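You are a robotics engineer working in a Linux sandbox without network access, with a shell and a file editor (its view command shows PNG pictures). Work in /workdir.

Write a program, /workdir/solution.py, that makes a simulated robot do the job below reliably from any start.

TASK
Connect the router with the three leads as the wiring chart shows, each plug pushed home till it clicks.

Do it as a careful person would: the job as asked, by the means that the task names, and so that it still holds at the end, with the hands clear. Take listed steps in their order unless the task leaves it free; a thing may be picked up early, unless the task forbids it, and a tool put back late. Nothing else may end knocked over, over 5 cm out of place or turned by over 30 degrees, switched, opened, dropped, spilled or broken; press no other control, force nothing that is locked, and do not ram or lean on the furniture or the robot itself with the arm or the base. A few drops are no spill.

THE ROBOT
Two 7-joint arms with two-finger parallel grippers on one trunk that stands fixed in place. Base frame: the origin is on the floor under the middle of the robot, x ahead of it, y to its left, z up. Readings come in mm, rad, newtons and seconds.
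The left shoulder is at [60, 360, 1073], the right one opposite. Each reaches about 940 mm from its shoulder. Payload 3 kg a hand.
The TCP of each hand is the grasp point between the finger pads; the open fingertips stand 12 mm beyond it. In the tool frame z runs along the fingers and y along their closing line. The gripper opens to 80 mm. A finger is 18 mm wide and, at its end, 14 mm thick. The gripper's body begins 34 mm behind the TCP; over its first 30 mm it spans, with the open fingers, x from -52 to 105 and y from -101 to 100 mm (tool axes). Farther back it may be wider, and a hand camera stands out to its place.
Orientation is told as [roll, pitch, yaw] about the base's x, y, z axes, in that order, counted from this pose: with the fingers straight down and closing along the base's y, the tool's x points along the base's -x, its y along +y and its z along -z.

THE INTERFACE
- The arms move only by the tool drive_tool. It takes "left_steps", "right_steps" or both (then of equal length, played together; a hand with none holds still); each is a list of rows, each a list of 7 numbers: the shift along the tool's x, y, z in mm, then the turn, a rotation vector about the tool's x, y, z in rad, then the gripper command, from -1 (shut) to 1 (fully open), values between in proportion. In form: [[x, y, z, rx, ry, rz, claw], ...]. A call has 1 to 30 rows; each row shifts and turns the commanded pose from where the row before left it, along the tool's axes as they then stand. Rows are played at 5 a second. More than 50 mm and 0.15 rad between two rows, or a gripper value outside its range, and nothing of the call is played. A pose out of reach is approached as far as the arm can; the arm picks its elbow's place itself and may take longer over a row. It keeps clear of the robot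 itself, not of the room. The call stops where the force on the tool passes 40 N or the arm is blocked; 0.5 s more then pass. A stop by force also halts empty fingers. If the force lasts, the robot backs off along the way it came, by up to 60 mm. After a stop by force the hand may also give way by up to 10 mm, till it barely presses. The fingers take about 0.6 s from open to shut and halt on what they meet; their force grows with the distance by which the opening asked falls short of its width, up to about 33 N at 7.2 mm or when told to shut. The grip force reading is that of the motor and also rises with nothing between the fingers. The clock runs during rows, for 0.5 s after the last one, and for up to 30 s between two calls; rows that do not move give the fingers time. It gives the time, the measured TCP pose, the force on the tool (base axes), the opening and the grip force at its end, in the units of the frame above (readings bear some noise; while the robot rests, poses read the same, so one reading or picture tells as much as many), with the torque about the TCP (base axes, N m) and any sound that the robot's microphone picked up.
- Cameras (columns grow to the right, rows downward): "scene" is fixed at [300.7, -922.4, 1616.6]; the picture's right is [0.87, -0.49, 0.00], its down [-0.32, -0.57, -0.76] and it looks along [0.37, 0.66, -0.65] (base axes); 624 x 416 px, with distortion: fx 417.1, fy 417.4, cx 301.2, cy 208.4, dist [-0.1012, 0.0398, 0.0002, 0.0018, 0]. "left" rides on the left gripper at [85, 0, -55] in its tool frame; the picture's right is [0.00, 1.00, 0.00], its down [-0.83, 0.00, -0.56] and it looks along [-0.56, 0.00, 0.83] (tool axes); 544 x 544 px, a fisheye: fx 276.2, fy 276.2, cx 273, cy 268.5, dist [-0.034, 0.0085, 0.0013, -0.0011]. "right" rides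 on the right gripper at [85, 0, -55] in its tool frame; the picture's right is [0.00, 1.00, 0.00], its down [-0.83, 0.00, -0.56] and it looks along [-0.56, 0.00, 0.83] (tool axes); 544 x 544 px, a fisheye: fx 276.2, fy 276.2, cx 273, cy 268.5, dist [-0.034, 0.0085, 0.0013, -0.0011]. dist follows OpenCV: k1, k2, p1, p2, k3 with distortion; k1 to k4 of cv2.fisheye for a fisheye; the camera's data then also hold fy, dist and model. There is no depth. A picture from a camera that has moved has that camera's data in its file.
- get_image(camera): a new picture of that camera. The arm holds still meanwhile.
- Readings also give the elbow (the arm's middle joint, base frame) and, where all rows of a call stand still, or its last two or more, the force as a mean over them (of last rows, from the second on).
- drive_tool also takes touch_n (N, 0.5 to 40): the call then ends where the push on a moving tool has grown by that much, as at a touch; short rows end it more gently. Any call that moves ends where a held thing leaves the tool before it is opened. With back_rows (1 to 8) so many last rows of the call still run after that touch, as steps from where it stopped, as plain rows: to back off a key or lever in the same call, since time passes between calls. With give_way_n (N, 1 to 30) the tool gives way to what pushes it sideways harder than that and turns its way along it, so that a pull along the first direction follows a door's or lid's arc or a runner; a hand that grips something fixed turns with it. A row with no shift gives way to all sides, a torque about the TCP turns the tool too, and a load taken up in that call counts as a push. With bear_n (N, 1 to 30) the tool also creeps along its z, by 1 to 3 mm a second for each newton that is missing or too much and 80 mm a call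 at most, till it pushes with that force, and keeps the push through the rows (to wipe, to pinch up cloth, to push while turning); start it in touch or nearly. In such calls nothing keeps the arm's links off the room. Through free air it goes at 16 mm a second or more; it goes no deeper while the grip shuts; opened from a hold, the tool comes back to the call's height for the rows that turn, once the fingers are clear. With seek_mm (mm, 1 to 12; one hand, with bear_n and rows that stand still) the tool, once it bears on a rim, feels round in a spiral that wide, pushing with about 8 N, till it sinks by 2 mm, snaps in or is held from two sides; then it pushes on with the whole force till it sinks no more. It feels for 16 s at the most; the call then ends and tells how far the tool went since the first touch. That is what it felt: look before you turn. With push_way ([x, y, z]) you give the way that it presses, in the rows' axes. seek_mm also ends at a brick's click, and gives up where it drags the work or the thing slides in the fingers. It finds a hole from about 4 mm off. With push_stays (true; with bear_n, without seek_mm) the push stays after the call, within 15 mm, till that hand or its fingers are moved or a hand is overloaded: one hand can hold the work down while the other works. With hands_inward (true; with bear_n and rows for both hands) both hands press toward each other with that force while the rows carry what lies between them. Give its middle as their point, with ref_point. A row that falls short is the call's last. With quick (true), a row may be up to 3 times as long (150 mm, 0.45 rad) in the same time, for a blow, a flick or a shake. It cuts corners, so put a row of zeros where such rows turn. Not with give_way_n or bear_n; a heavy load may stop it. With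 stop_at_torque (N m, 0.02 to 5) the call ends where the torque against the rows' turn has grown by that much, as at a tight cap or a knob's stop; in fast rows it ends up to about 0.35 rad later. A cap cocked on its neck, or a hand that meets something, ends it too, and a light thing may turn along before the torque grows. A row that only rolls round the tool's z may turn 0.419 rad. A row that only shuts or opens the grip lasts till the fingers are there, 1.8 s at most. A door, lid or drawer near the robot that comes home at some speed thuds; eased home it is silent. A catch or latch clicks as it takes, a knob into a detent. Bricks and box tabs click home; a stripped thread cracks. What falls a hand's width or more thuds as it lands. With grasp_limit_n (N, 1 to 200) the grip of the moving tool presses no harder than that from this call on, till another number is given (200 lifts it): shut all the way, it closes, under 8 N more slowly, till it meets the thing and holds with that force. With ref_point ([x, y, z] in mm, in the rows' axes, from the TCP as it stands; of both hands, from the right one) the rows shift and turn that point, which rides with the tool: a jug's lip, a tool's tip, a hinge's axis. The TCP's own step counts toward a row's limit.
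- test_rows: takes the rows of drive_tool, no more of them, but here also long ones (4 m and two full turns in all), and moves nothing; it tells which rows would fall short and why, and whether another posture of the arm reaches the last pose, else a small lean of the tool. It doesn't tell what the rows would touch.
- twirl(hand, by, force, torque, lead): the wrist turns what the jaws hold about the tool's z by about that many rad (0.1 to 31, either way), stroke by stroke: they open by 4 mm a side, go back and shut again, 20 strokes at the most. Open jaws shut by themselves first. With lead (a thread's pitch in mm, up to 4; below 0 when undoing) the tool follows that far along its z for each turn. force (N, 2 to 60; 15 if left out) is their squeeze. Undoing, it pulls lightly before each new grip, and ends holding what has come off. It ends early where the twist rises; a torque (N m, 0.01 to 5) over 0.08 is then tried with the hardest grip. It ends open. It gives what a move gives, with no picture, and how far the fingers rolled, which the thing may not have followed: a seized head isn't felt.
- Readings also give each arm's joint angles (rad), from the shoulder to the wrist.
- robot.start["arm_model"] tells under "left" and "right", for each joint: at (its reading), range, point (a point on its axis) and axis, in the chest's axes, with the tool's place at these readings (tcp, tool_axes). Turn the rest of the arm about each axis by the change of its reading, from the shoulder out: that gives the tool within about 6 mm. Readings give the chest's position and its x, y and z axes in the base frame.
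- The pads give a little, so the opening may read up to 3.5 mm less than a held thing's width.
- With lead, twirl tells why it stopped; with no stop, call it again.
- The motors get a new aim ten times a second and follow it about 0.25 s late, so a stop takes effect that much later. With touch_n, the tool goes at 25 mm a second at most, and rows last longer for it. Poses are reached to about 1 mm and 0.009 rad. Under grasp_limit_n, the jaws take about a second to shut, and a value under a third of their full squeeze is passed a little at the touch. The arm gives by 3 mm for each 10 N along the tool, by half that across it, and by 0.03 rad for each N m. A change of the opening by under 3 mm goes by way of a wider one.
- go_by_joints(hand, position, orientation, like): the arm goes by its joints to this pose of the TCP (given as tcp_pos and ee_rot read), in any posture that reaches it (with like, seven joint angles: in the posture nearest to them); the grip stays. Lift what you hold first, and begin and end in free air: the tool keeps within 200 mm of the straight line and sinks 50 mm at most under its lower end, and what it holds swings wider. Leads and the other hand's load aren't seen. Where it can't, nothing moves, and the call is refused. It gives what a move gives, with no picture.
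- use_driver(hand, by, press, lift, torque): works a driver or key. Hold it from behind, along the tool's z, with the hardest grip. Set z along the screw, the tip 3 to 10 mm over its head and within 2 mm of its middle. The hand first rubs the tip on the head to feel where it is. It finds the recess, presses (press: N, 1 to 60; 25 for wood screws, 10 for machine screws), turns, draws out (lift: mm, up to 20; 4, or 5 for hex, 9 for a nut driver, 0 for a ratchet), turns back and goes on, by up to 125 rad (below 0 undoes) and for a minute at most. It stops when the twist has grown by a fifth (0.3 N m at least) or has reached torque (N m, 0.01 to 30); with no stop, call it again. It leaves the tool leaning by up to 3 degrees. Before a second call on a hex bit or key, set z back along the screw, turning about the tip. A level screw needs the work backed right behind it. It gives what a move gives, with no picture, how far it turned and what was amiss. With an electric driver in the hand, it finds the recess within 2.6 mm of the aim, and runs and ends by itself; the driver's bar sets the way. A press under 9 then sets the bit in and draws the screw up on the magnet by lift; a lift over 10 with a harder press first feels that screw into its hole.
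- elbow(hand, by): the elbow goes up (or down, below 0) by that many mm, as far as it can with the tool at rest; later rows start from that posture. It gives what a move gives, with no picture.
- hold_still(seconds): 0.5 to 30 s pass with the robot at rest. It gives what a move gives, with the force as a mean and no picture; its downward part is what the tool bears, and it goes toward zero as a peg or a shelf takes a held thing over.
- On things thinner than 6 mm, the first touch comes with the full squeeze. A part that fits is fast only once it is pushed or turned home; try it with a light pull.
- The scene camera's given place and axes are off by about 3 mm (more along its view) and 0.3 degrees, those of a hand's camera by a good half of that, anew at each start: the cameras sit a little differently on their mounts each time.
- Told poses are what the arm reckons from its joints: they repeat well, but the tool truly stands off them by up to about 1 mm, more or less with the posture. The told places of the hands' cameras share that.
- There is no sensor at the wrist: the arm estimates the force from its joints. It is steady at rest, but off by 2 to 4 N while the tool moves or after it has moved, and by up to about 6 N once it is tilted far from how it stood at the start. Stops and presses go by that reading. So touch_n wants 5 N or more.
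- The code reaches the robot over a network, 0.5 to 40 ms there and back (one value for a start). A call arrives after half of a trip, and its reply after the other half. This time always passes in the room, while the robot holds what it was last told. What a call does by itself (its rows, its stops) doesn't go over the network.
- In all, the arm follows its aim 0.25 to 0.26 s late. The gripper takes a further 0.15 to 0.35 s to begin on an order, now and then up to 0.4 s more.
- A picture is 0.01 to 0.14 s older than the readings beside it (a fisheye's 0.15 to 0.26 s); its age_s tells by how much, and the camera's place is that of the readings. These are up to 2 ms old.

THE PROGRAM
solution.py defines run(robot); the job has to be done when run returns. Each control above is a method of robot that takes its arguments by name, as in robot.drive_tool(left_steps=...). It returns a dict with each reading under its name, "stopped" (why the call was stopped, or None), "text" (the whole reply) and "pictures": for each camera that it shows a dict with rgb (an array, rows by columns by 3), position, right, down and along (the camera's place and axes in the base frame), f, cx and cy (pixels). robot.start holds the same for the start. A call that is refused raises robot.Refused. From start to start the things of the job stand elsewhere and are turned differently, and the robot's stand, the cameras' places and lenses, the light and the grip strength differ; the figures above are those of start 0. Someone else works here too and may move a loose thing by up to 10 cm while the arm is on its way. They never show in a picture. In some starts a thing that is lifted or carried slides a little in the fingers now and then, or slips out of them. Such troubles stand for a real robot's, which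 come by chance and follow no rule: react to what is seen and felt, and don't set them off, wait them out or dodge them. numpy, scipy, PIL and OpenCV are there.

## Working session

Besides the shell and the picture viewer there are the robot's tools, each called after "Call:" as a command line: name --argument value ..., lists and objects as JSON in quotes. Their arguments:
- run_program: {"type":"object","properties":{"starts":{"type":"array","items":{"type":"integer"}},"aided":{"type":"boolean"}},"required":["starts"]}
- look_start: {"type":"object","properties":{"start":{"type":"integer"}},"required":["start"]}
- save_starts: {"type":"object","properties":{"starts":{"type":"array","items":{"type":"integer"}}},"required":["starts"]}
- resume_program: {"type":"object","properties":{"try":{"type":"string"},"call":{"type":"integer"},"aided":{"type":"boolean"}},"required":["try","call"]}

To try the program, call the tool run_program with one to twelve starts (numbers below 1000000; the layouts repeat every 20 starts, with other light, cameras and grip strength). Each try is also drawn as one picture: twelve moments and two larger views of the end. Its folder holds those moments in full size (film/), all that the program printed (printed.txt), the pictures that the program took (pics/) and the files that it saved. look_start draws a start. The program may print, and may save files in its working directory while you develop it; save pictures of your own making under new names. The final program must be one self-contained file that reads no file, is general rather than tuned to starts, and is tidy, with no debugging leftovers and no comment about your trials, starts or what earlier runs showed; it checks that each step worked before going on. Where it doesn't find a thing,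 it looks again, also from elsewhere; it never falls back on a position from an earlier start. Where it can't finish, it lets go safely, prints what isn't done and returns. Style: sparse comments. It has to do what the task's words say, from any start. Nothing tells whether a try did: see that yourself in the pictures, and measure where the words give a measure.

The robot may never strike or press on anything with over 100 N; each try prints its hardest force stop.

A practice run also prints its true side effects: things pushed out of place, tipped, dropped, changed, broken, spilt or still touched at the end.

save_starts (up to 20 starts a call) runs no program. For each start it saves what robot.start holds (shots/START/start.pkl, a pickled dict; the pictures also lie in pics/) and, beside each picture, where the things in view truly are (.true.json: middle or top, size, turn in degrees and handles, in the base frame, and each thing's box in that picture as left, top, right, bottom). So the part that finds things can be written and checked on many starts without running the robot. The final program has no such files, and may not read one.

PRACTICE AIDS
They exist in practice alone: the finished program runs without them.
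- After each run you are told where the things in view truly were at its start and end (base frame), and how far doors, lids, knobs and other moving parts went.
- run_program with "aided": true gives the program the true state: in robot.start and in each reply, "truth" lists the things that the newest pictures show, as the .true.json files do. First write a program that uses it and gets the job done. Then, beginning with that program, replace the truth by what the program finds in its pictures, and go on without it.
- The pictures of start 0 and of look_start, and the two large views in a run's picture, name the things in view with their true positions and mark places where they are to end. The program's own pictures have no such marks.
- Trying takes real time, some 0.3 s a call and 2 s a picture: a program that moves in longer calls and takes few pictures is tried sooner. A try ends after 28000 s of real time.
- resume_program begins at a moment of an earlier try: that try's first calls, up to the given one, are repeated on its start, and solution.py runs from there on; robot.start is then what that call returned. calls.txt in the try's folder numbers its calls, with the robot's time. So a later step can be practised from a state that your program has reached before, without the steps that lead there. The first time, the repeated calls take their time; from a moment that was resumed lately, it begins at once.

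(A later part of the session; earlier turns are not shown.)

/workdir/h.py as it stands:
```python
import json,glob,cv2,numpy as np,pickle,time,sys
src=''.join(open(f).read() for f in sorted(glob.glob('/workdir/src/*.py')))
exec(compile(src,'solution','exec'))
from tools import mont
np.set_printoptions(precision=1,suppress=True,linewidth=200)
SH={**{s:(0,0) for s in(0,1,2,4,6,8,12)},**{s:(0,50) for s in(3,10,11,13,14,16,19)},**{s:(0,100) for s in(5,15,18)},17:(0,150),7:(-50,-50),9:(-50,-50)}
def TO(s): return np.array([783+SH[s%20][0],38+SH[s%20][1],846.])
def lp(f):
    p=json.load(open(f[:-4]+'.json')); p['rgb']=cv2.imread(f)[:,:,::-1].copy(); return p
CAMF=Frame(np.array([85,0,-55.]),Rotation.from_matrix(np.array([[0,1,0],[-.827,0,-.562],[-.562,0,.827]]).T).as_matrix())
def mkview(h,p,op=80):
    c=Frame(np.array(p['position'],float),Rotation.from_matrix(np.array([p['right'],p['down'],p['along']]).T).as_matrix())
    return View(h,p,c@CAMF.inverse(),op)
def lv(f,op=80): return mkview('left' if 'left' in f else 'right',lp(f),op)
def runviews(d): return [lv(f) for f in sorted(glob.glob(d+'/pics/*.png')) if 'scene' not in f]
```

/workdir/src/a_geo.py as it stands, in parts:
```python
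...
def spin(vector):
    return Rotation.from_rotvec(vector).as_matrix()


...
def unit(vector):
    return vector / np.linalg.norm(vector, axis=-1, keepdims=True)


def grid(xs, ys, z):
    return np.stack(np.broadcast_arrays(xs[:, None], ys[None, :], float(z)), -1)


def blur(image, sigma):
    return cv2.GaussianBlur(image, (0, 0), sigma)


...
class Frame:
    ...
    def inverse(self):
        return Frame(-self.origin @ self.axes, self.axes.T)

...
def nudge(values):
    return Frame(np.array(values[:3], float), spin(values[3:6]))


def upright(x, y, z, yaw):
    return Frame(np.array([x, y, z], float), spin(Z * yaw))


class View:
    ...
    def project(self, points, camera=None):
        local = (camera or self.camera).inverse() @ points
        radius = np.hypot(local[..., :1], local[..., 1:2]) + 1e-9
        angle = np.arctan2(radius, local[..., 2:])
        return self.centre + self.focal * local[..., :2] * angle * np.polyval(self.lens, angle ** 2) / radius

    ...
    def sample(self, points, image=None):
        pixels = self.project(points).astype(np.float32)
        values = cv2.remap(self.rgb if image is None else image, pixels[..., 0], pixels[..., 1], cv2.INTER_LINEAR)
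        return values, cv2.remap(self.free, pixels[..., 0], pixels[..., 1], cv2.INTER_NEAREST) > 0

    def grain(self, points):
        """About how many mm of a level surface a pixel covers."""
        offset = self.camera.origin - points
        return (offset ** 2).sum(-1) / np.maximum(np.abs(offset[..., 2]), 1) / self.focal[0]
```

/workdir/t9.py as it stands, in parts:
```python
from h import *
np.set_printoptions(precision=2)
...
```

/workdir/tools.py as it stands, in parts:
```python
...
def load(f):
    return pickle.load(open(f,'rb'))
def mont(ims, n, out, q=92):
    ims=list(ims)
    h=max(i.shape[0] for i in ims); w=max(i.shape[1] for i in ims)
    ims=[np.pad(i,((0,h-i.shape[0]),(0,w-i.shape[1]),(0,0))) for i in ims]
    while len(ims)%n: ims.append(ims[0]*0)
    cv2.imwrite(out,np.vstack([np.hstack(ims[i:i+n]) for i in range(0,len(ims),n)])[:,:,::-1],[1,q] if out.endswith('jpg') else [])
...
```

View /workdir/v/m.jpg

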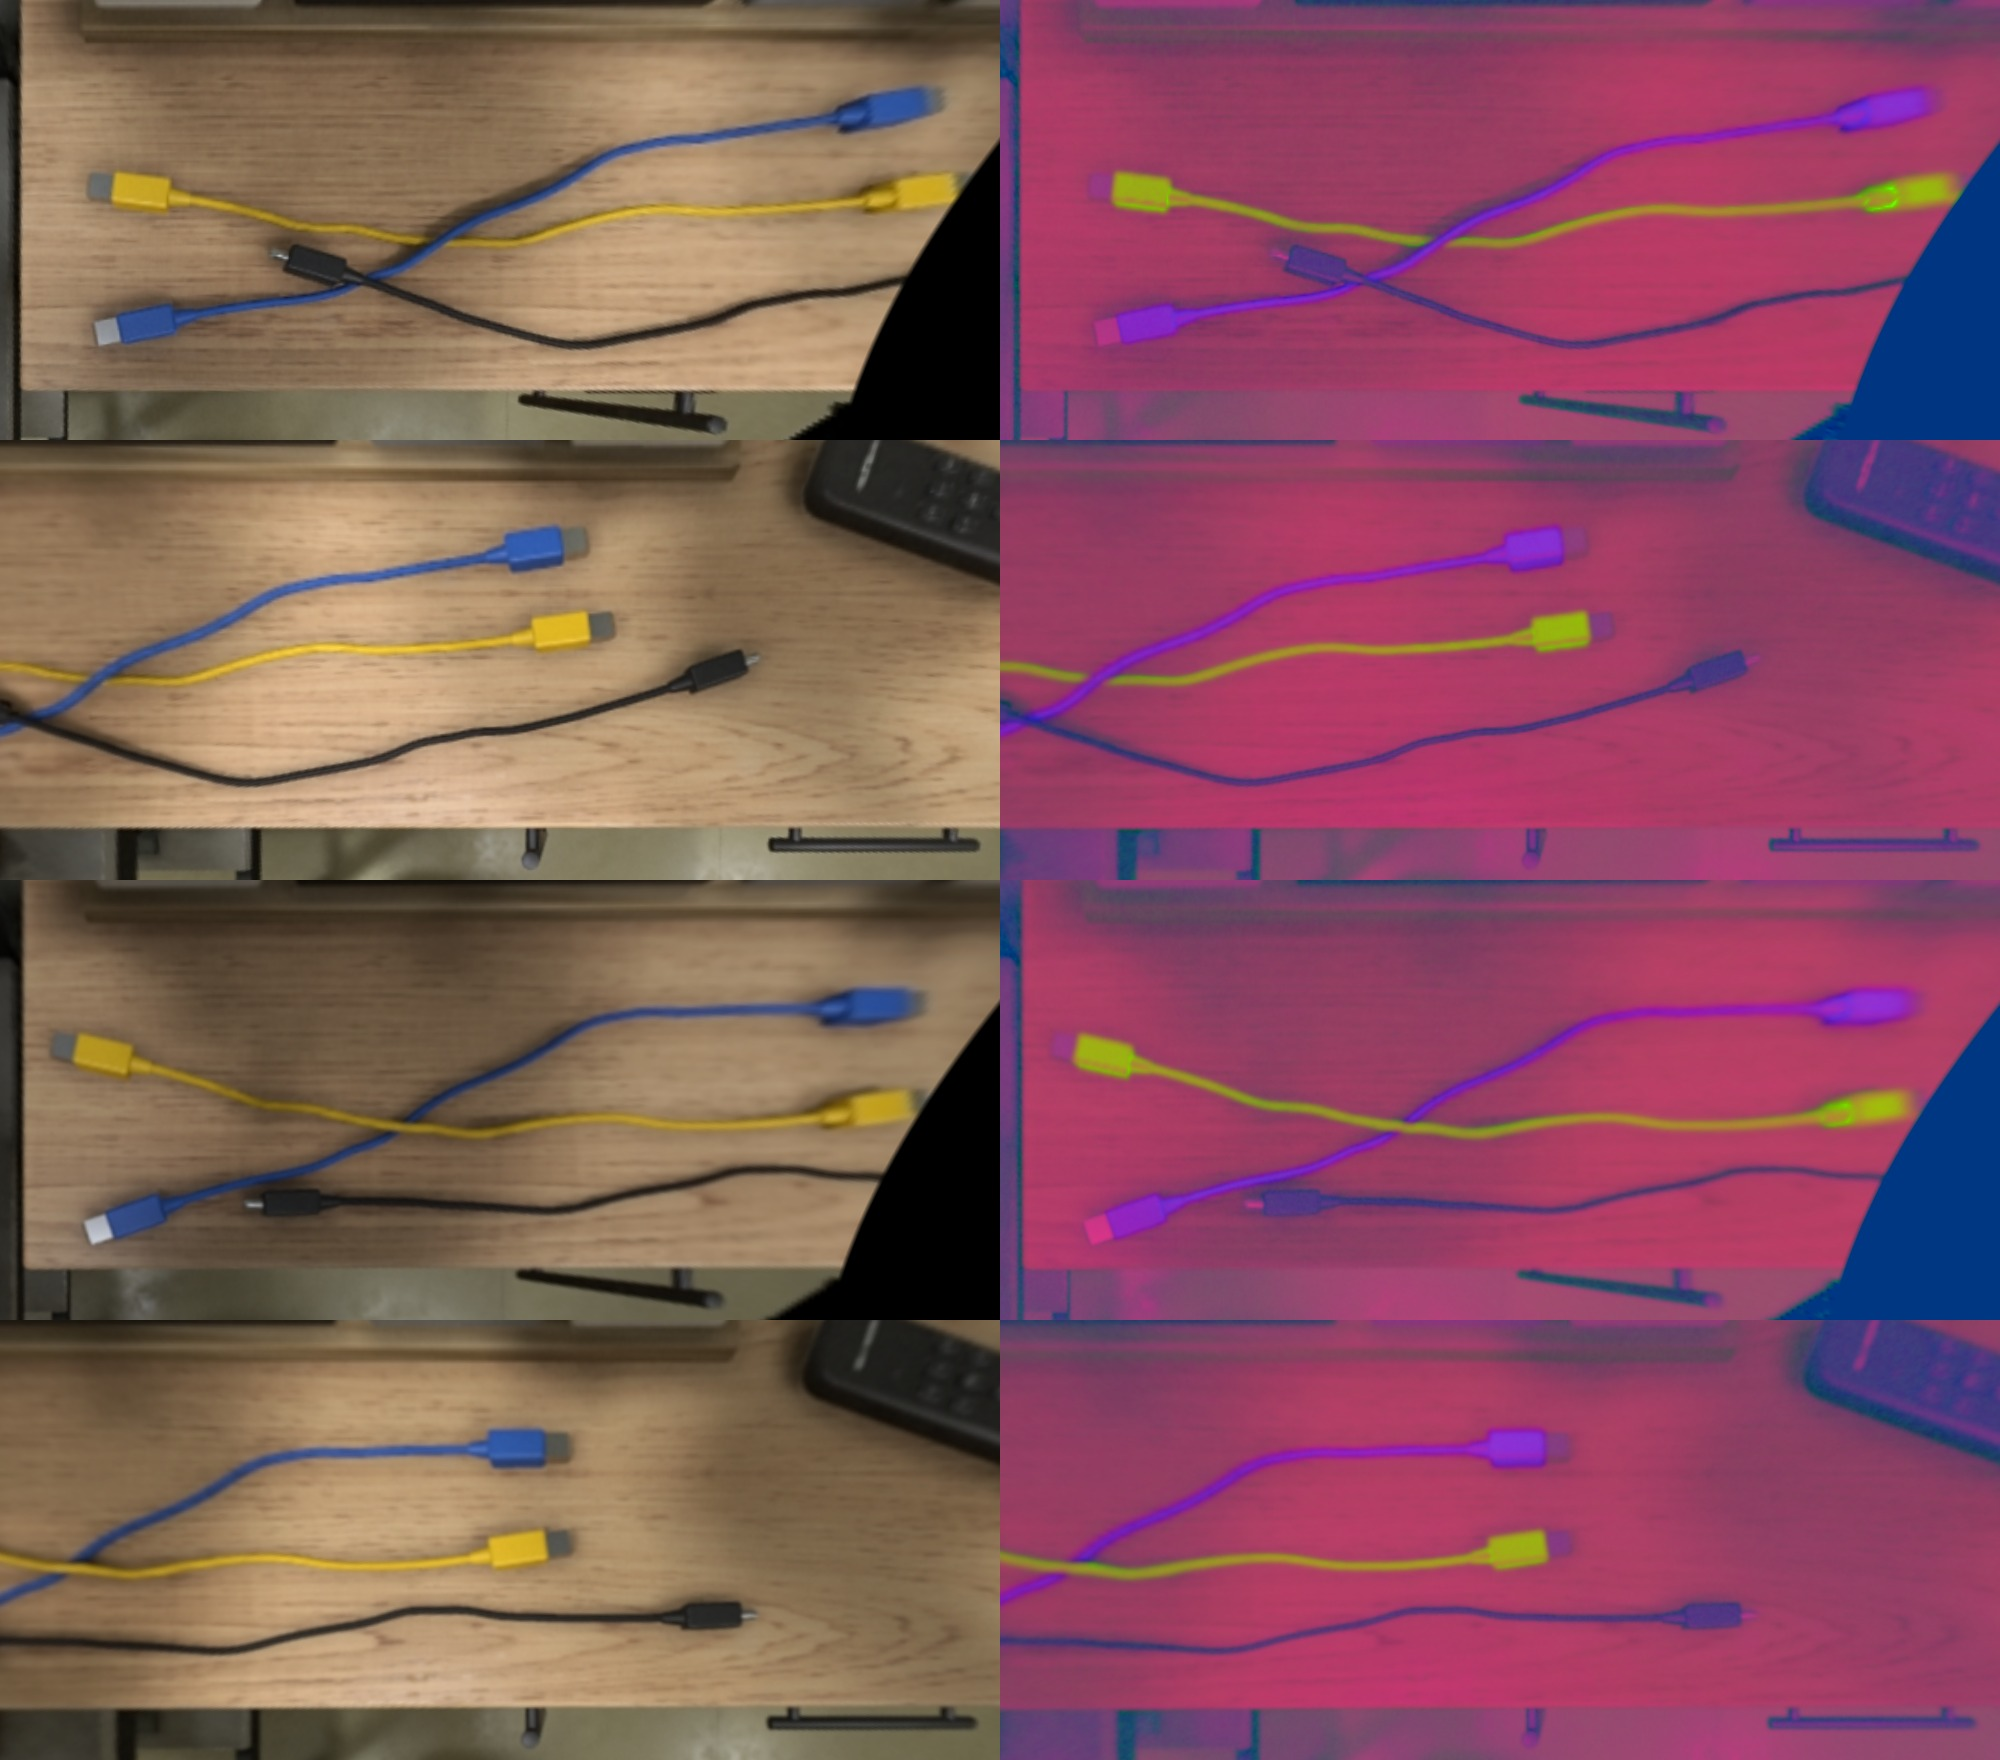

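```bash
cd /workdir && cat > src/c_lead.py <<'E'
def box(x0, x1, half_y, half_z):
    return np.array([[x, y, z] for x in (x0, x1) for y in (-half_y, half_y) for z in (-half_z, half_z)], float)


def cone(x0, radius0, x1, radius1):
    ring = np.array([[np.cos(a), np.sin(a)] for a in np.arange(8) * np.pi / 4])
    return np.r_[np.c_[[x0] * 8, ring * radius0], np.c_[[x1] * 8, ring * radius1]]


# Plug frame: origin in the middle of the body, x towards the nose, z up while it lies.
WIDTH = {"blue": 15.0, "yellow": 15.0, "black": 13.0}
NOSE = {"blue": 13.0, "yellow": 13.0, "black": 10.0}
HALF_BODY, LYING = 14.0, TABLE + 6.5
RELIEF = cone(-HALF_BODY, 4.4, -24, 3.0)
MAP_X, MAP_Y = np.arange(-240, -36, 1.0), np.arange(-540, 230, 1.0)
TOP_X, TOP_Y = (-216, -38), (-540, 208)


def ramp(values, low, high):
    return np.clip((values - low) / (high - low), 0, 1)


def add_colours(view, wood):
    """Gives the view a 0..1 map for each lead's colour, judged against the wood; returns the wood's colour."""
    top, shown = view.sample(grid(np.arange(-205, -50, 3.0), np.arange(-420, 195, 3.0), TABLE))
    if shown.mean() > 0.15 and view.camera.origin[2] > 40:
        wood = np.median(top[shown], 0)
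    tone = np.log((view.rgb + 8) / (wood + 8))
    light, cold = tone.mean(-1), tone[..., 2] - tone[..., 0]
    green = tone[..., 1] - (tone[..., 0] + tone[..., 2]) / 2
    plain = np.float32((np.abs(cold) < 0.15) & (np.abs(green) < 0.07) & (view.free > 0))
    shade = blur(plain * light, 12) / (blur(plain, 12) + 0.02) - light
    blue = ramp(cold, 0.6, 1.1)
    black = np.minimum(ramp(shade, 0.25, 0.8), ramp(cold, 0.05, 0.3)) * (1 - cv2.dilate(blue, np.ones((3, 3))))
    view.colours = {"blue": blue, "yellow": ramp(green - cold / 2, 0.2, 0.7), "black": black}
    return wood


def outside(pixels, corners):
    """Signed distance of the pixels from the outline round the corners."""
    hull = corners[cv2.convexHull(corners.astype(np.float32), returnPoints=False)[:, 0]]
    edges = np.roll(hull, -1, 0) - hull
    normals = unit(edges[:, ::-1] * [1, -1] + 1e-12)
    return (pixels @ normals.T - (hull * normals).sum(1)).max(1)


def fit_plug(views, colour, guess, free=(0, 1, 5)):
    """Fits the plug's outline to the views in the chosen degrees of freedom; returns its pose and the misfit."""
    body = box(-HALF_BODY, HALF_BODY, WIDTH[colour] / 2 - 0.2, 6.3)
    weight = np.array([1, 1, 1, 0.05, 0.05, 0.05])[list(free)]

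    def moved(values):
        full = np.zeros(6)
        full[list(free)] = values * weight
        return guess @ nudge(full)

    def errors(values):
        pose, misses = moved(values), [values * 0.05]
        for view, pixels, seen in patches:
            gap = np.minimum(*(outside(pixels, view.project(pose @ part)) for part in (body, RELIEF)))
            misses.append(0.5 - 0.5 * np.tanh(gap / softness) - seen)
        return np.concatenate(misses)

    for margin, softness in ((6, 3.0), (3.5, 1.2)):
        patches = []
        for view in views:
            area = np.zeros_like(view.free)
            zone = view.project(guess @ box(-22, HALF_BODY + margin, 7 + margin, 6.5))
            cv2.fillConvexPoly(area, cv2.convexHull(np.clip(zone, -999, 999).astype(np.int32)), 1)
            rows, columns = np.nonzero(area & view.free)
            if len(rows) > max(0.4 * area.sum(), 60):
                patches.append((view, np.c_[columns, rows].astype(float), view.colours[colour][rows, columns]))
        if not patches:
            return guess, 1.0
        fit = least_squares(errors, np.zeros(len(free)), diff_step=None, max_nfev=15, ftol=1e-3)
        guess = moved(fit.x)
    return guess, float(np.mean(np.abs(fit.fun) > 0.5))


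def plug_candidates(seen):
    """Plug-like spots of a colour map, best first."""
    offsets = grid(np.arange(-34, 35.0), np.arange(-34, 35.0), 0)
    angles = np.radians(np.arange(0, 360, 10))
    scores = []
    for angle in angles:
        x, y, _ = np.moveaxis(offsets @ spin(Z * angle), -1, 0)
        y = np.abs(y)
        parts = (((np.abs(x) < 12) & (y < 5.5), 1.0), ((-30 < x) & (x < -18) & (y < 2), 0.25),
                 ((-30 < x) & (x < 20) & (11 < y) & (y < 15), -0.7), ((19 < x) & (x < 30) & (y < 7), -0.4),
                 ((-28 < x) & (x < -20) & (6 < y) & (y < 10), -0.3))
        scores.append(cv2.filter2D(seen, -1, np.float32(sum(w * part / part.sum() for part, w in parts))))
    best, which = np.max(scores, 0), np.argmax(scores, 0)
    peaks = np.argwhere((best == cv2.dilate(best, np.ones((31, 31)))) & (best > 0.65))
    peaks = sorted(peaks, key=lambda peak: -best[tuple(peak)])[:5]
    return [upright(MAP_X[i], MAP_Y[j], LYING, angles[which[i, j]]) for i, j in peaks]


def cells(points):
    return tuple(np.clip(np.rint(points[..., k] - axis[0]), 0, len(axis) - 1).astype(int)
                 for k, axis in enumerate((MAP_X, MAP_Y)))


def trace(seen, first, second):
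    """The cheapest way through a colour map from one plug to the other."""
    cost = 1 + 12 * (1 - blur(seen, 1.0)) ** 2
    index = np.arange(cost.size).reshape(cost.shape)
    links = ((index[1:], index[:-1], 1), (index[:, 1:], index[:, :-1], 1),
             (index[1:, 1:], index[:-1, :-1], 1.41), (index[1:, :-1], index[:-1, 1:], 1.41))
    a, b = (np.concatenate([link[k].ravel() for link in links]) for k in (0, 1))
    lengths = np.concatenate([np.full(link[0].size, link[2]) for link in links])
    graph = coo_matrix((lengths * (cost.flat[a] + cost.flat[b]), (a, b)), (cost.size, cost.size))
    start, way = index[cells(second.origin)], [index[cells(first.origin)]]
    before = dijkstra(graph.tocsr(), directed=False, indices=start, return_predecessors=True)[1]
    while way[-1] != start:
        way.append(before[way[-1]])
    i, j = np.unravel_index(way, cost.shape)
    return np.c_[MAP_X[i], MAP_Y[j], np.full(len(i), TABLE)]


@dataclass
class Lead:
    colour: str
    plugs: dict
    path: np.ndarray
    covered: float
    clear_of_all: np.ndarray
    clear_of_tall: np.ndarray


def colour_maps(views):
    points = grid(MAP_X, MAP_Y, TABLE + 5)
    maps, total = {colour: 0 for colour in CHART}, 1e-12
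    for view in views:
        weight = view.sample(points)[1] / view.grain(points) ** 6
        total = total + weight
        for colour in CHART:
            maps[colour] = maps[colour] + weight * view.sample(points, view.colours[colour])[0]
    maps = {colour: np.float32(seen / total) for colour, seen in maps.items()}
    maps["black"] *= (points[..., 0] > TOP_X[0] - 4) & (points[..., 1] < TOP_Y[1])
    return maps


def nearest_view(views, pose):
    return [min(views, key=lambda view: view.grain(pose.origin))]


def find_lead(views, maps, colour):
    """The lead of that colour if it lies on the table with both plugs in sight, else None."""
    fits = [fit_plug(nearest_view(views, guess), colour, guess) for guess in plug_candidates(maps[colour])]
    ends = [pose for pose, misfit in fits if misfit < 0.12]
    find_lead.debug = fits
    if len(ends) < 2:
        return None
    ends = sorted(ends[:2], key=lambda pose: -pose.origin[1])
    path = trace(maps[colour], *ends)
    own = maps[colour][cells(path)]
    if np.mean(own > 0.3) < 0.75:
        return None
    other = np.max([maps[name] for name in CHART if name != colour], 0)
    off_path = np.ones(other.shape, bool)
    off_path[cells(path)] = False
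    for end in ends:
        off_path[cells(end @ np.outer(np.arange(20), X))] = False
    foreign = np.uint8((other > 0.5) & (ndimage.distance_transform_edt(off_path) > 4) |
                       (maps[colour] > 0.5) & (ndimage.distance_transform_edt(off_path) > 13))
    foreign = cv2.morphologyEx(foreign, cv2.MORPH_OPEN, np.ones((3, 3)))
    tall = cv2.morphologyEx(foreign, cv2.MORPH_OPEN, cv2.getStructuringElement(cv2.MORPH_ELLIPSE, (10, 10)))
    clear = [ndimage.distance_transform_edt(np.pad(mask[:-1], ((0, 1), (0, 0)), constant_values=1) == 0)
             for mask in (foreign, tall)]
    return Lead(colour, dict(zip(HANDS, ends)), path, float(np.sum((other[cells(path)] > 0.4) & (own < 0.4))), *clear)


E
cat > t10.py <<'E'
from h import *
ims=[]
for s in (1,4,9,10,11,17):
    V,b=pickle.load(open(f'v/V{s}.pkl','rb'))
    th=json.load(open(f'shots/{s}/pics/000_scene.true.json'))['things']
    t0=time.time()
    for v in V[:2]: add_colours(v,None)
    maps=colour_maps(V[:2]); im=np.stack([maps['yellow'],maps['black'],maps['blue']],-1)*200
    for c in CHART:
        L=find_lead(V[:2],maps,c); print(s,c,[round(m,3) for p,m in find_lead.debug],end=' ')
        if L is None: print('none'); continue
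        im[cells(L.path)]=255; im[...,0][L.clear_of_tall==0]=255
        T=sorted([t for t in th if t['name']==c+' plug'],key=lambda t:-t['centre'][1])
        for t,P in zip(T,L.plugs.values()):
            a=np.radians(t['yaw'])+np.pi/2; e=(b.inverse()@upright(*t['centre'],a)).inverse()@P
            print(e.origin,'%.1f'%np.degrees(np.arctan2(e.axes[1,0],e.axes[0,0])),end=' ')
        print('cov',L.covered,len(L.path))
    print(round(time.time()-t0,1)); ims.append(im[::-1,::-1].astype(np.uint8))
mont(ims,2,'v/m.jpg')
E
sed -i 's/^from h import \*/from h import */' t9.py; python3 t9.py >/dev/null; python3 t10.py
```

```text
1 blue [0.068, 0.007] [-2.3  0.9  0.7] -0.4 [-1.6  0.   0.7] 0.6 cov 2.0 364
1 yellow [0.007, 0.008, 0.379] [-3.   1.1  0.7] -0.4 [-1.6  0.6  0.7] -0.1 cov 5.0 380
1 black [0.091, 0.144, 0.191] none
1.7
4 blue [0.063, 0.047] [-2.3  0.7  0.3] -1.2 [-1.2 -0.7  0.3] 0.5 cov 0.0 382
4 yellow [0.006, 0.007] [-2.6  1.1  0.3] -0.8 [-0.9 -0.5  0.3] 0.8 cov 0.0 373
4 black [0.099, 0.086, 0.213] [-4.1  1.4  0.3] 1.2 [-0.7 -0.2  0.3] 1.7 cov 0.0 378
1.4
9 blue [0.081, 0.057] [-2.5  0.8  1.2] -0.1 [-2.2  0.5  1.2] 1.2 cov 0.0 381
9 yellow [0.006, 0.006, 0.396, 0.39, 0.384] [-1.6  1.1  1.2] -0.5 [-2.5  1.1  1.2] 0.1 cov 0.0 380
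9 black [0.061, 0.156, 0.203] none
1.5
10 blue [0.061, 0.053] [-2.2  1.2  0.3] -0.2 [-2.6  0.6  0.3] 0.6 cov 0.0 381
10 yellow [0.016, 0.013, 0.403] [-2.8  1.8  0.3] 0.0 [-3.3  0.1  0.3] 0.5 cov 0.0 380
10 black [0.05, 0.099, 0.186, 0.216] [-4.1  0.6  0.3] -0.5 [-1.9  1.2  0.3] 0.4 cov 0.0 376
1.4
11 blue [0.009, 0.084] [-2.9  0.4  0.7] 0.4 [-2.3 -0.5  0.7] -0.3 cov 3.0 361
11 yellow [0.007, 0.014, 0.334] [-3.2 -0.2  0.7] -0.5 [-1.7  0.   0.7] -0.4 cov 0.0 377
11 black [0.062, 0.089, 0.193, 0.208] [-1.4 -0.6  0.7] -1.2 [-1.   0.3  0.7] 0.9 cov 0.0 380
1.5
17 blue [0.061, 0.057] [-2.2 -0.8  1. ] -1.2 [-1.5  0.2  1. ] 0.6 cov 0.0 381
17 yellow [0.02, 0.006, 0.358, 0.369] [-3.1 -0.2  1. ] -0.2 [-1.9  0.7  1. ] 0.3 cov 0.0 373
17 black [0.164, 0.138, 0.193] none
1.5
```

View /workdir/v/m.jpg

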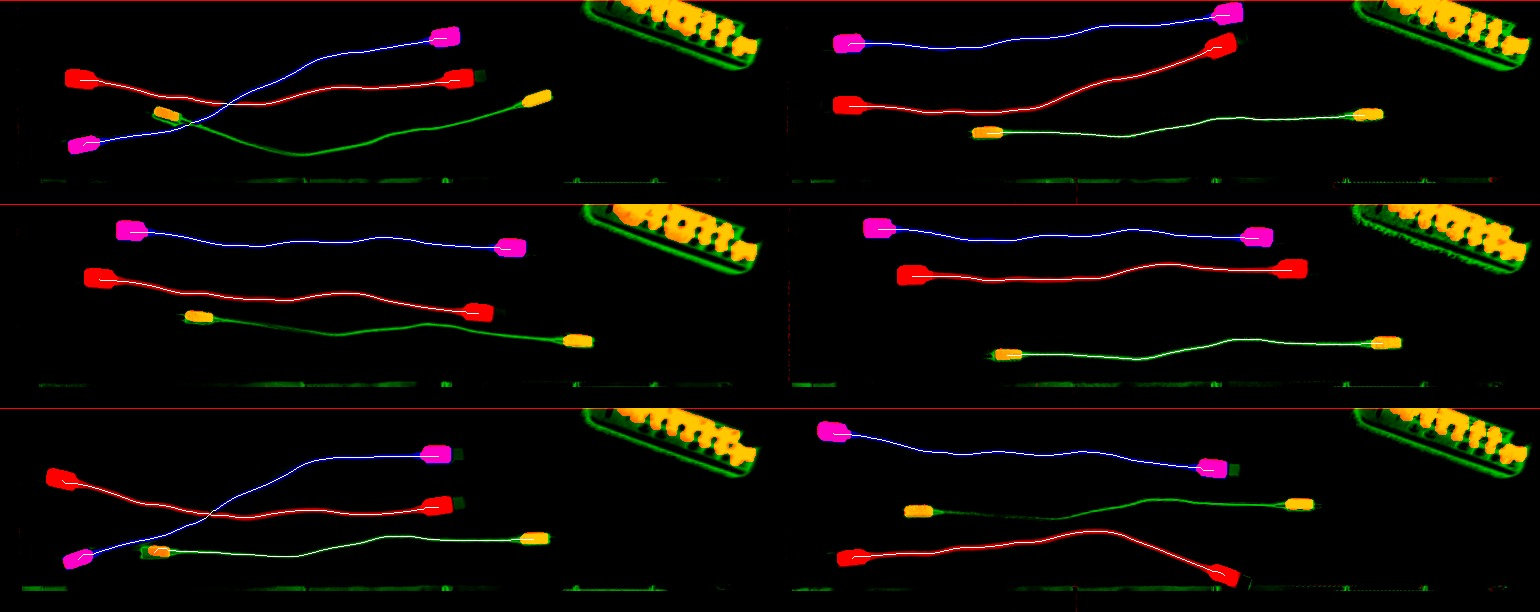

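```bash
cd /workdir && cat > t11.py <<'E'
from h import *
ims=[]
for s in (1,9,17,11):
    V,b=pickle.load(open(f'v/V{s}.pkl','rb'))
    th=json.load(open(f'shots/{s}/pics/000_scene.true.json'))['things']
    for v in V[:2]: add_colours(v,None)
    for c in ('black','blue'):
        T=sorted([t for t in th if t['name']==c+' plug'],key=lambda t:-t['centre'][1])
        for t,v in zip(T,V[:2]):
            a=np.radians(t['yaw'])+np.pi/2; g=b.inverse()@upright(*t['centre'],a); g.origin[2]=LYING
            P,m=fit_plug([v],c,g)
            u0,v0=(v.project(P.origin)-[40,24]).astype(int); k=6
            for im in (v.rgb*1.3,np.repeat(v.colours[c][...,None]*255,3,-1)):
                im=cv2.resize(np.clip(im[v0:v0+48,u0:u0+80],0,255).astype(np.uint8),None,fx=k,fy=k,interpolation=cv2.INTER_NEAREST)
                for part in (box(-14,14,WIDTH[c]/2,6.5),RELIEF):
                    cv2.polylines(im,[cv2.convexHull(((v.project(P@part)-[u0,v0]+.5)*k).astype(np.int32))],True,(255,0,0),1)
                cv2.putText(im,'%.3f'%m,(5,20),0,.6,(0,255,0),1); ims.append(im)
mont(ims[:24],4,'v/m.jpg')
E
python3 t11.py
```

```text
(no output)
```

View /workdir/v/m.jpg

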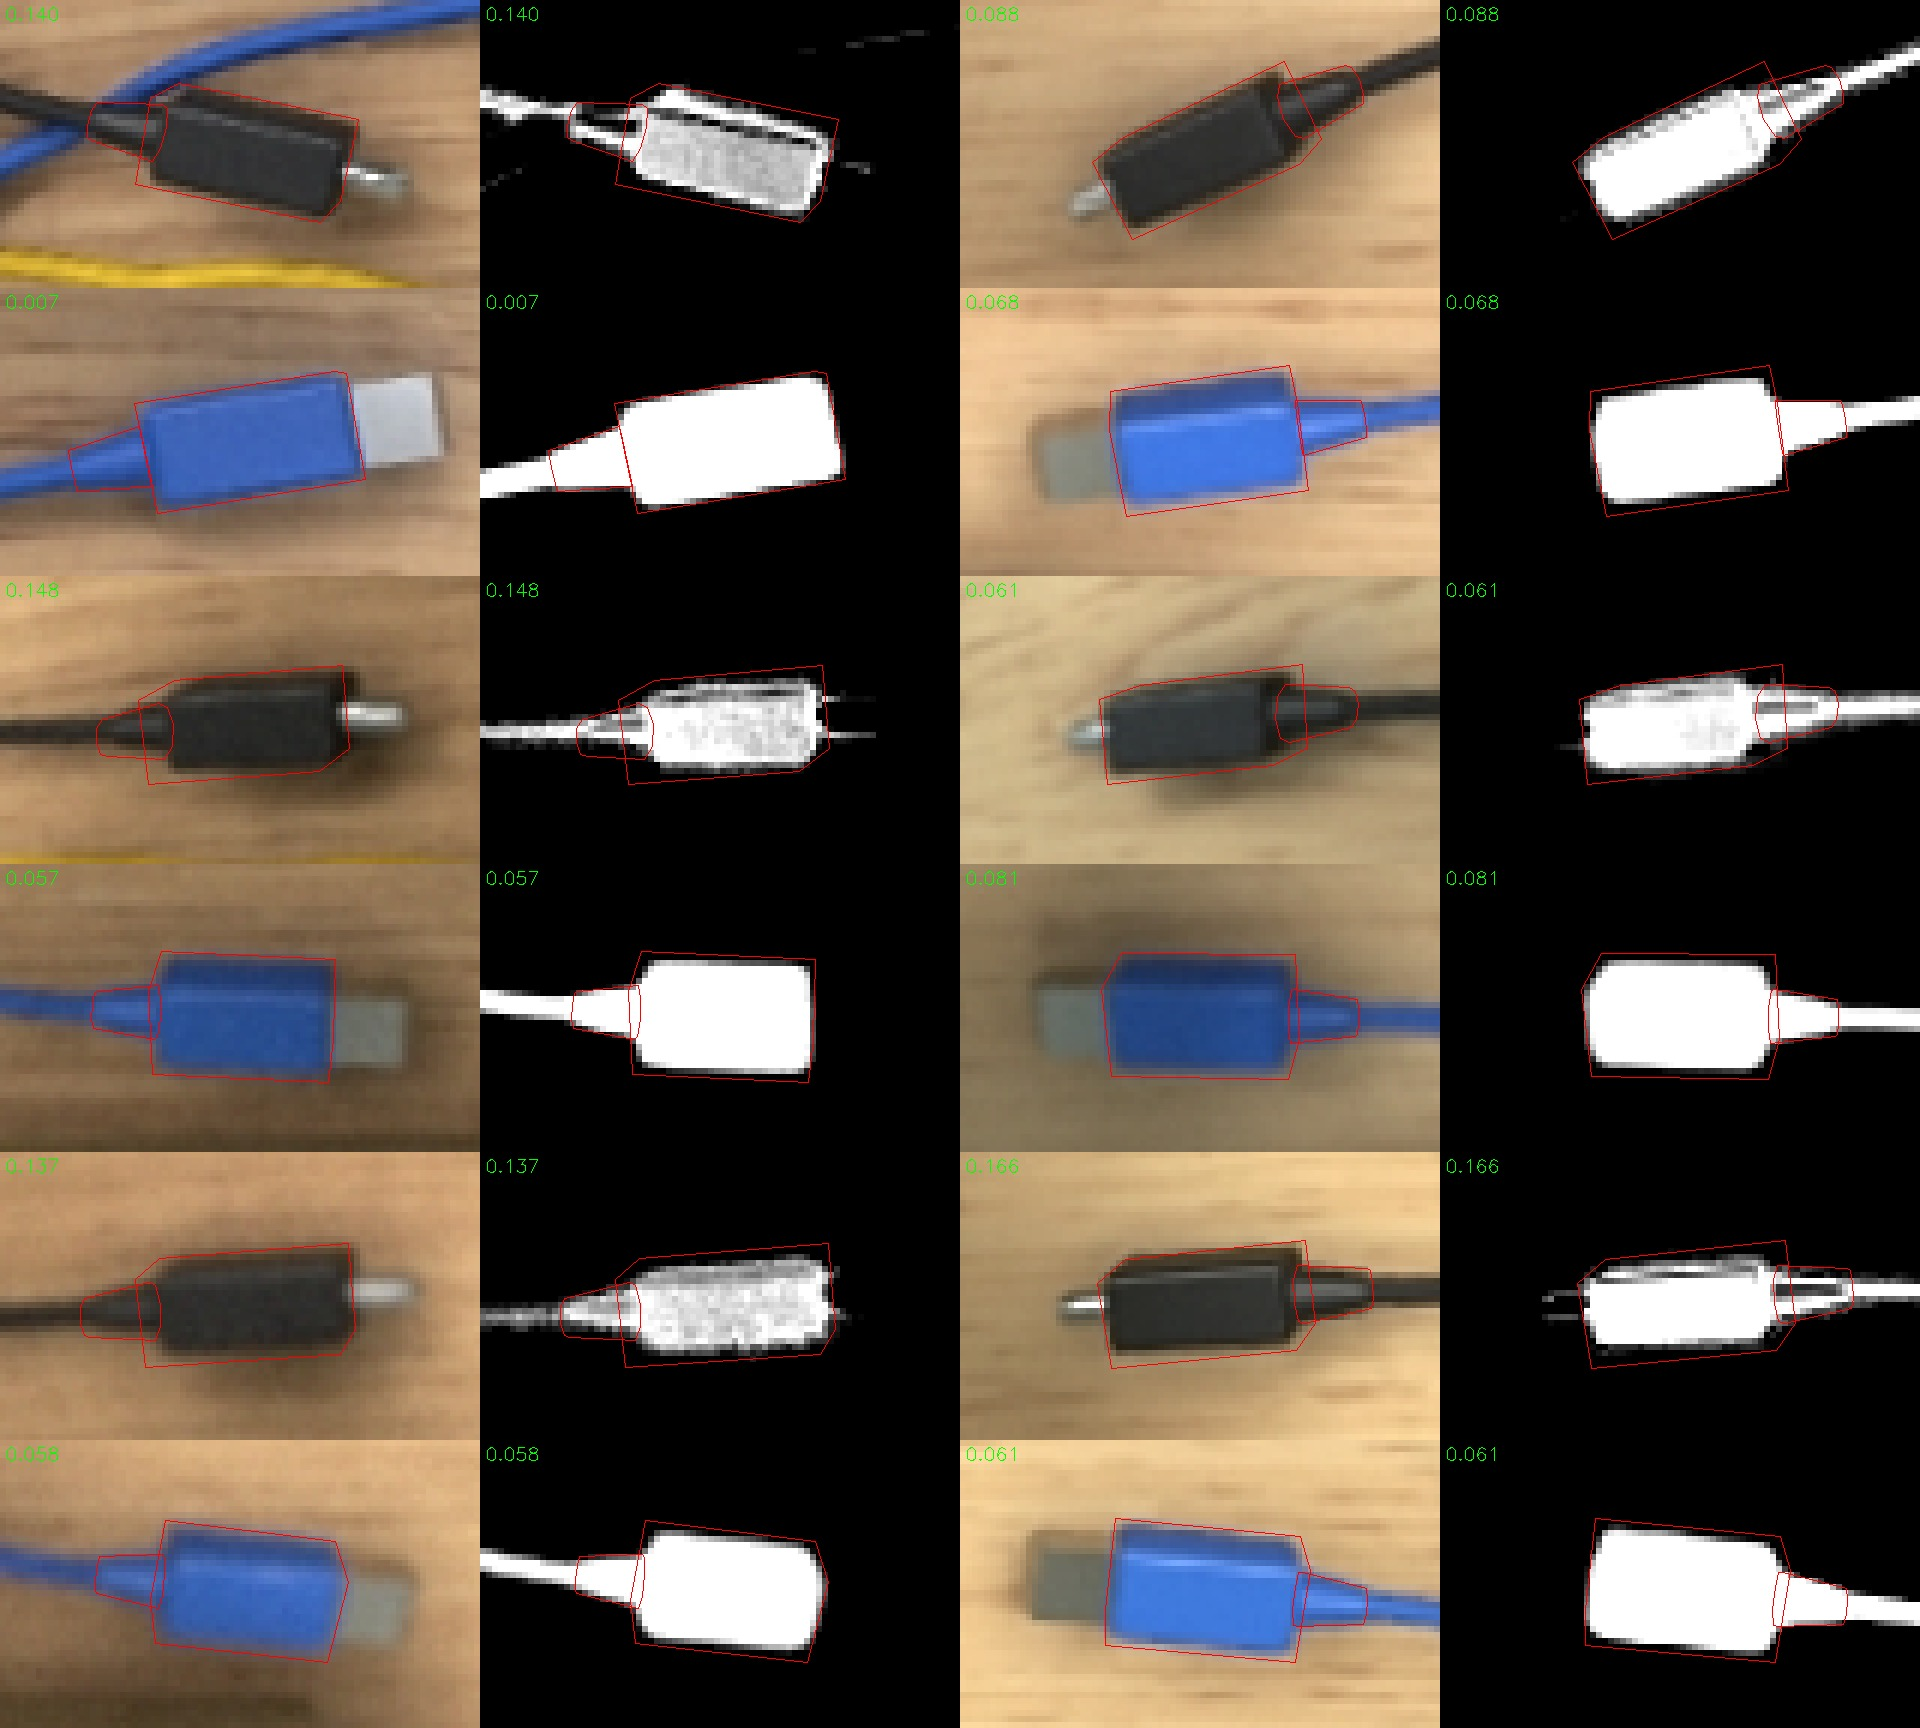

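```bash
cd /workdir && python3 - <<'E'
s=open('src/c_lead.py').read()
old=s[s.index("    tone = np.log((view.rgb + 8)"):s.index("    return wood\n")]
new='''    ratio = (view.rgb + 8) / (wood + 8)
    tone = np.log(ratio)
    cold = tone[..., 2] - tone[..., 0]
    green = tone[..., 1] - (tone[..., 0] + tone[..., 2]) / 2
    plain = np.float32((np.abs(cold) < 0.15) & (np.abs(green) < 0.07) & (view.free > 0))
    ratio /= ((blur(plain * ratio[..., 1], 16) + 0.01) / (blur(plain, 16) + 0.01))[..., None]
    blue = ramp(cold, 0.55, 1.0)
    black = ramp(1.7 * ratio[..., 0] - 0.7 * ratio[..., 2], 0.72, 0.36) * ramp(ratio[..., 1], 0.85, 0.65)
    black *= 1 - cv2.dilate(ramp(cold, 0.7, 1.0), np.ones((3, 3)))
    view.colours = {"blue": blue, "yellow": ramp(green - cold / 2, 0.2, 0.7), "black": black}
'''
s=s.replace(old,new)
s=s.replace('''def box(x0, x1, half_y, half_z):
    return np.array([[x, y, z] for x in (x0, x1) for y in (-half_y, half_y) for z in (-half_z, half_z)], float)
''','''def box(x0, x1, half_y, half_z, bevel=0.0):
    return np.array([[x - np.sign(x) * bevel * i, y * (half_y - bevel * j), z * (half_z - bevel * k)]
                     for x in (x0, x1) for y in (-1, 1) for z in (-1, 1) for i, j, k in 1 - np.eye(3)])
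''')
s=s.replace("body = box(-HALF_BODY, HALF_BODY, WIDTH[colour] / 2 - 0.2, 6.3)","body = box(-HALF_BODY, HALF_BODY, WIDTH[colour] / 2 - 0.2, 6.3, bevel=1.2)")
open('src/c_lead.py','w').write(s)
E
sed -i 's/box(-14,14,WIDTH\[c\]\/2,6.5)/box(-14,14,WIDTH[c]\/2-.2,6.3,1.2)/' t11.py; python3 t11.py; cp v/m.jpg v/m2.jpg; python3 t10.py
```

```text
1 blue [0.012, 0.001] [-2.1  0.9  0.7] -0.5 [-1.4  0.   0.7] 0.4 cov 3.0 364
1 yellow [0.001, 0.002, 0.353] [-2.9  1.   0.7] -0.4 [-1.4  0.7  0.7] -0.0 cov 6.0 380
1 black [0.001, 0.028, 0.199, 0.268, 0.367] [-0.4  0.2 -0.3] 0.9 [0.5 0.9 0.7] 0.2 cov 0.0 371
1.6
4 blue [0.007, 0.004] [-2.1  0.7  0.3] -1.4 [-1.  -0.7  0.3] 0.8 cov 0.0 382
4 yellow [0.001, 0.002] [-2.4  1.   0.3] -0.8 [-0.7 -0.5  0.3] 0.8 cov 0.0 374
4 black [0.006, 0.016, 0.23, 0.369, 0.313] [-1.7  1.1  0.3] -1.0 [-0.5 -0.4  0.3] -0.7 cov 0.0 380
1.6
9 blue [0.013, 0.007] [-2.4  0.8  1.2] -0.3 [-1.8  0.5  1.2] 0.9 cov 0.0 382
9 yellow [0.001, 0.003, 0.362, 0.364, 0.347] [-1.5  1.   1.2] -0.8 [-2.4  1.1  1.2] 0.2 cov 0.0 380
9 black [0.007, 0.028, 0.218, 0.355, 0.295] [ 0.5 -0.2  1.2] -0.8 [-1.   1.6  1.2] -0.4 cov 0.0 381
1.7
10 blue [0.008, 0.006] [-2.2  1.1  0.3] -0.5 [-2.2  0.6  0.3] 0.4 cov 0.0 381
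10 yellow [0.005, 0.0, 0.366] [-2.7  1.8  0.3] -0.2 [-3.1  0.2  0.3] 0.3 cov 0.0 380
10 black [0.002, 0.026, 0.216, 0.32, 0.333] [-0.2  0.5  0.3] -0.3 [-1.8  1.3  0.3] -1.6 cov 0.0 380
1.7
11 blue [0.002, 0.02] [-2.7  0.3  0.7] 0.3 [-2.2 -0.5  0.7] -0.2 cov 3.0 361
11 yellow [0.0, 0.001, 0.326] [-2.9 -0.3  0.7] -0.4 [-1.8  0.1  0.7] -0.2 cov 0.0 377
11 black [0.005, 0.038, 0.206, 0.299, 0.339] [-0.5 -0.6  0.7] -1.5 [-0.6  0.4  0.7] -0.1 cov 0.0 381
2.2
17 blue [0.008, 0.003] [-1.9 -0.8  1. ] -0.9 [-1.5  0.2  1. ] 0.6 cov 0.0 381
17 yellow [0.02, 0.004, 0.337, 0.352] [-3.  -0.3  1. ] -0.4 [-1.8  0.7  1. ] 0.4 cov 0.0 374
17 black [0.007, 0.014, 0.216, 0.386, 0.29] [-0.3 -0.7  1. ] -1.7 [0.2 0.3 1. ] 0.2 cov 0.0 382
2.2
```

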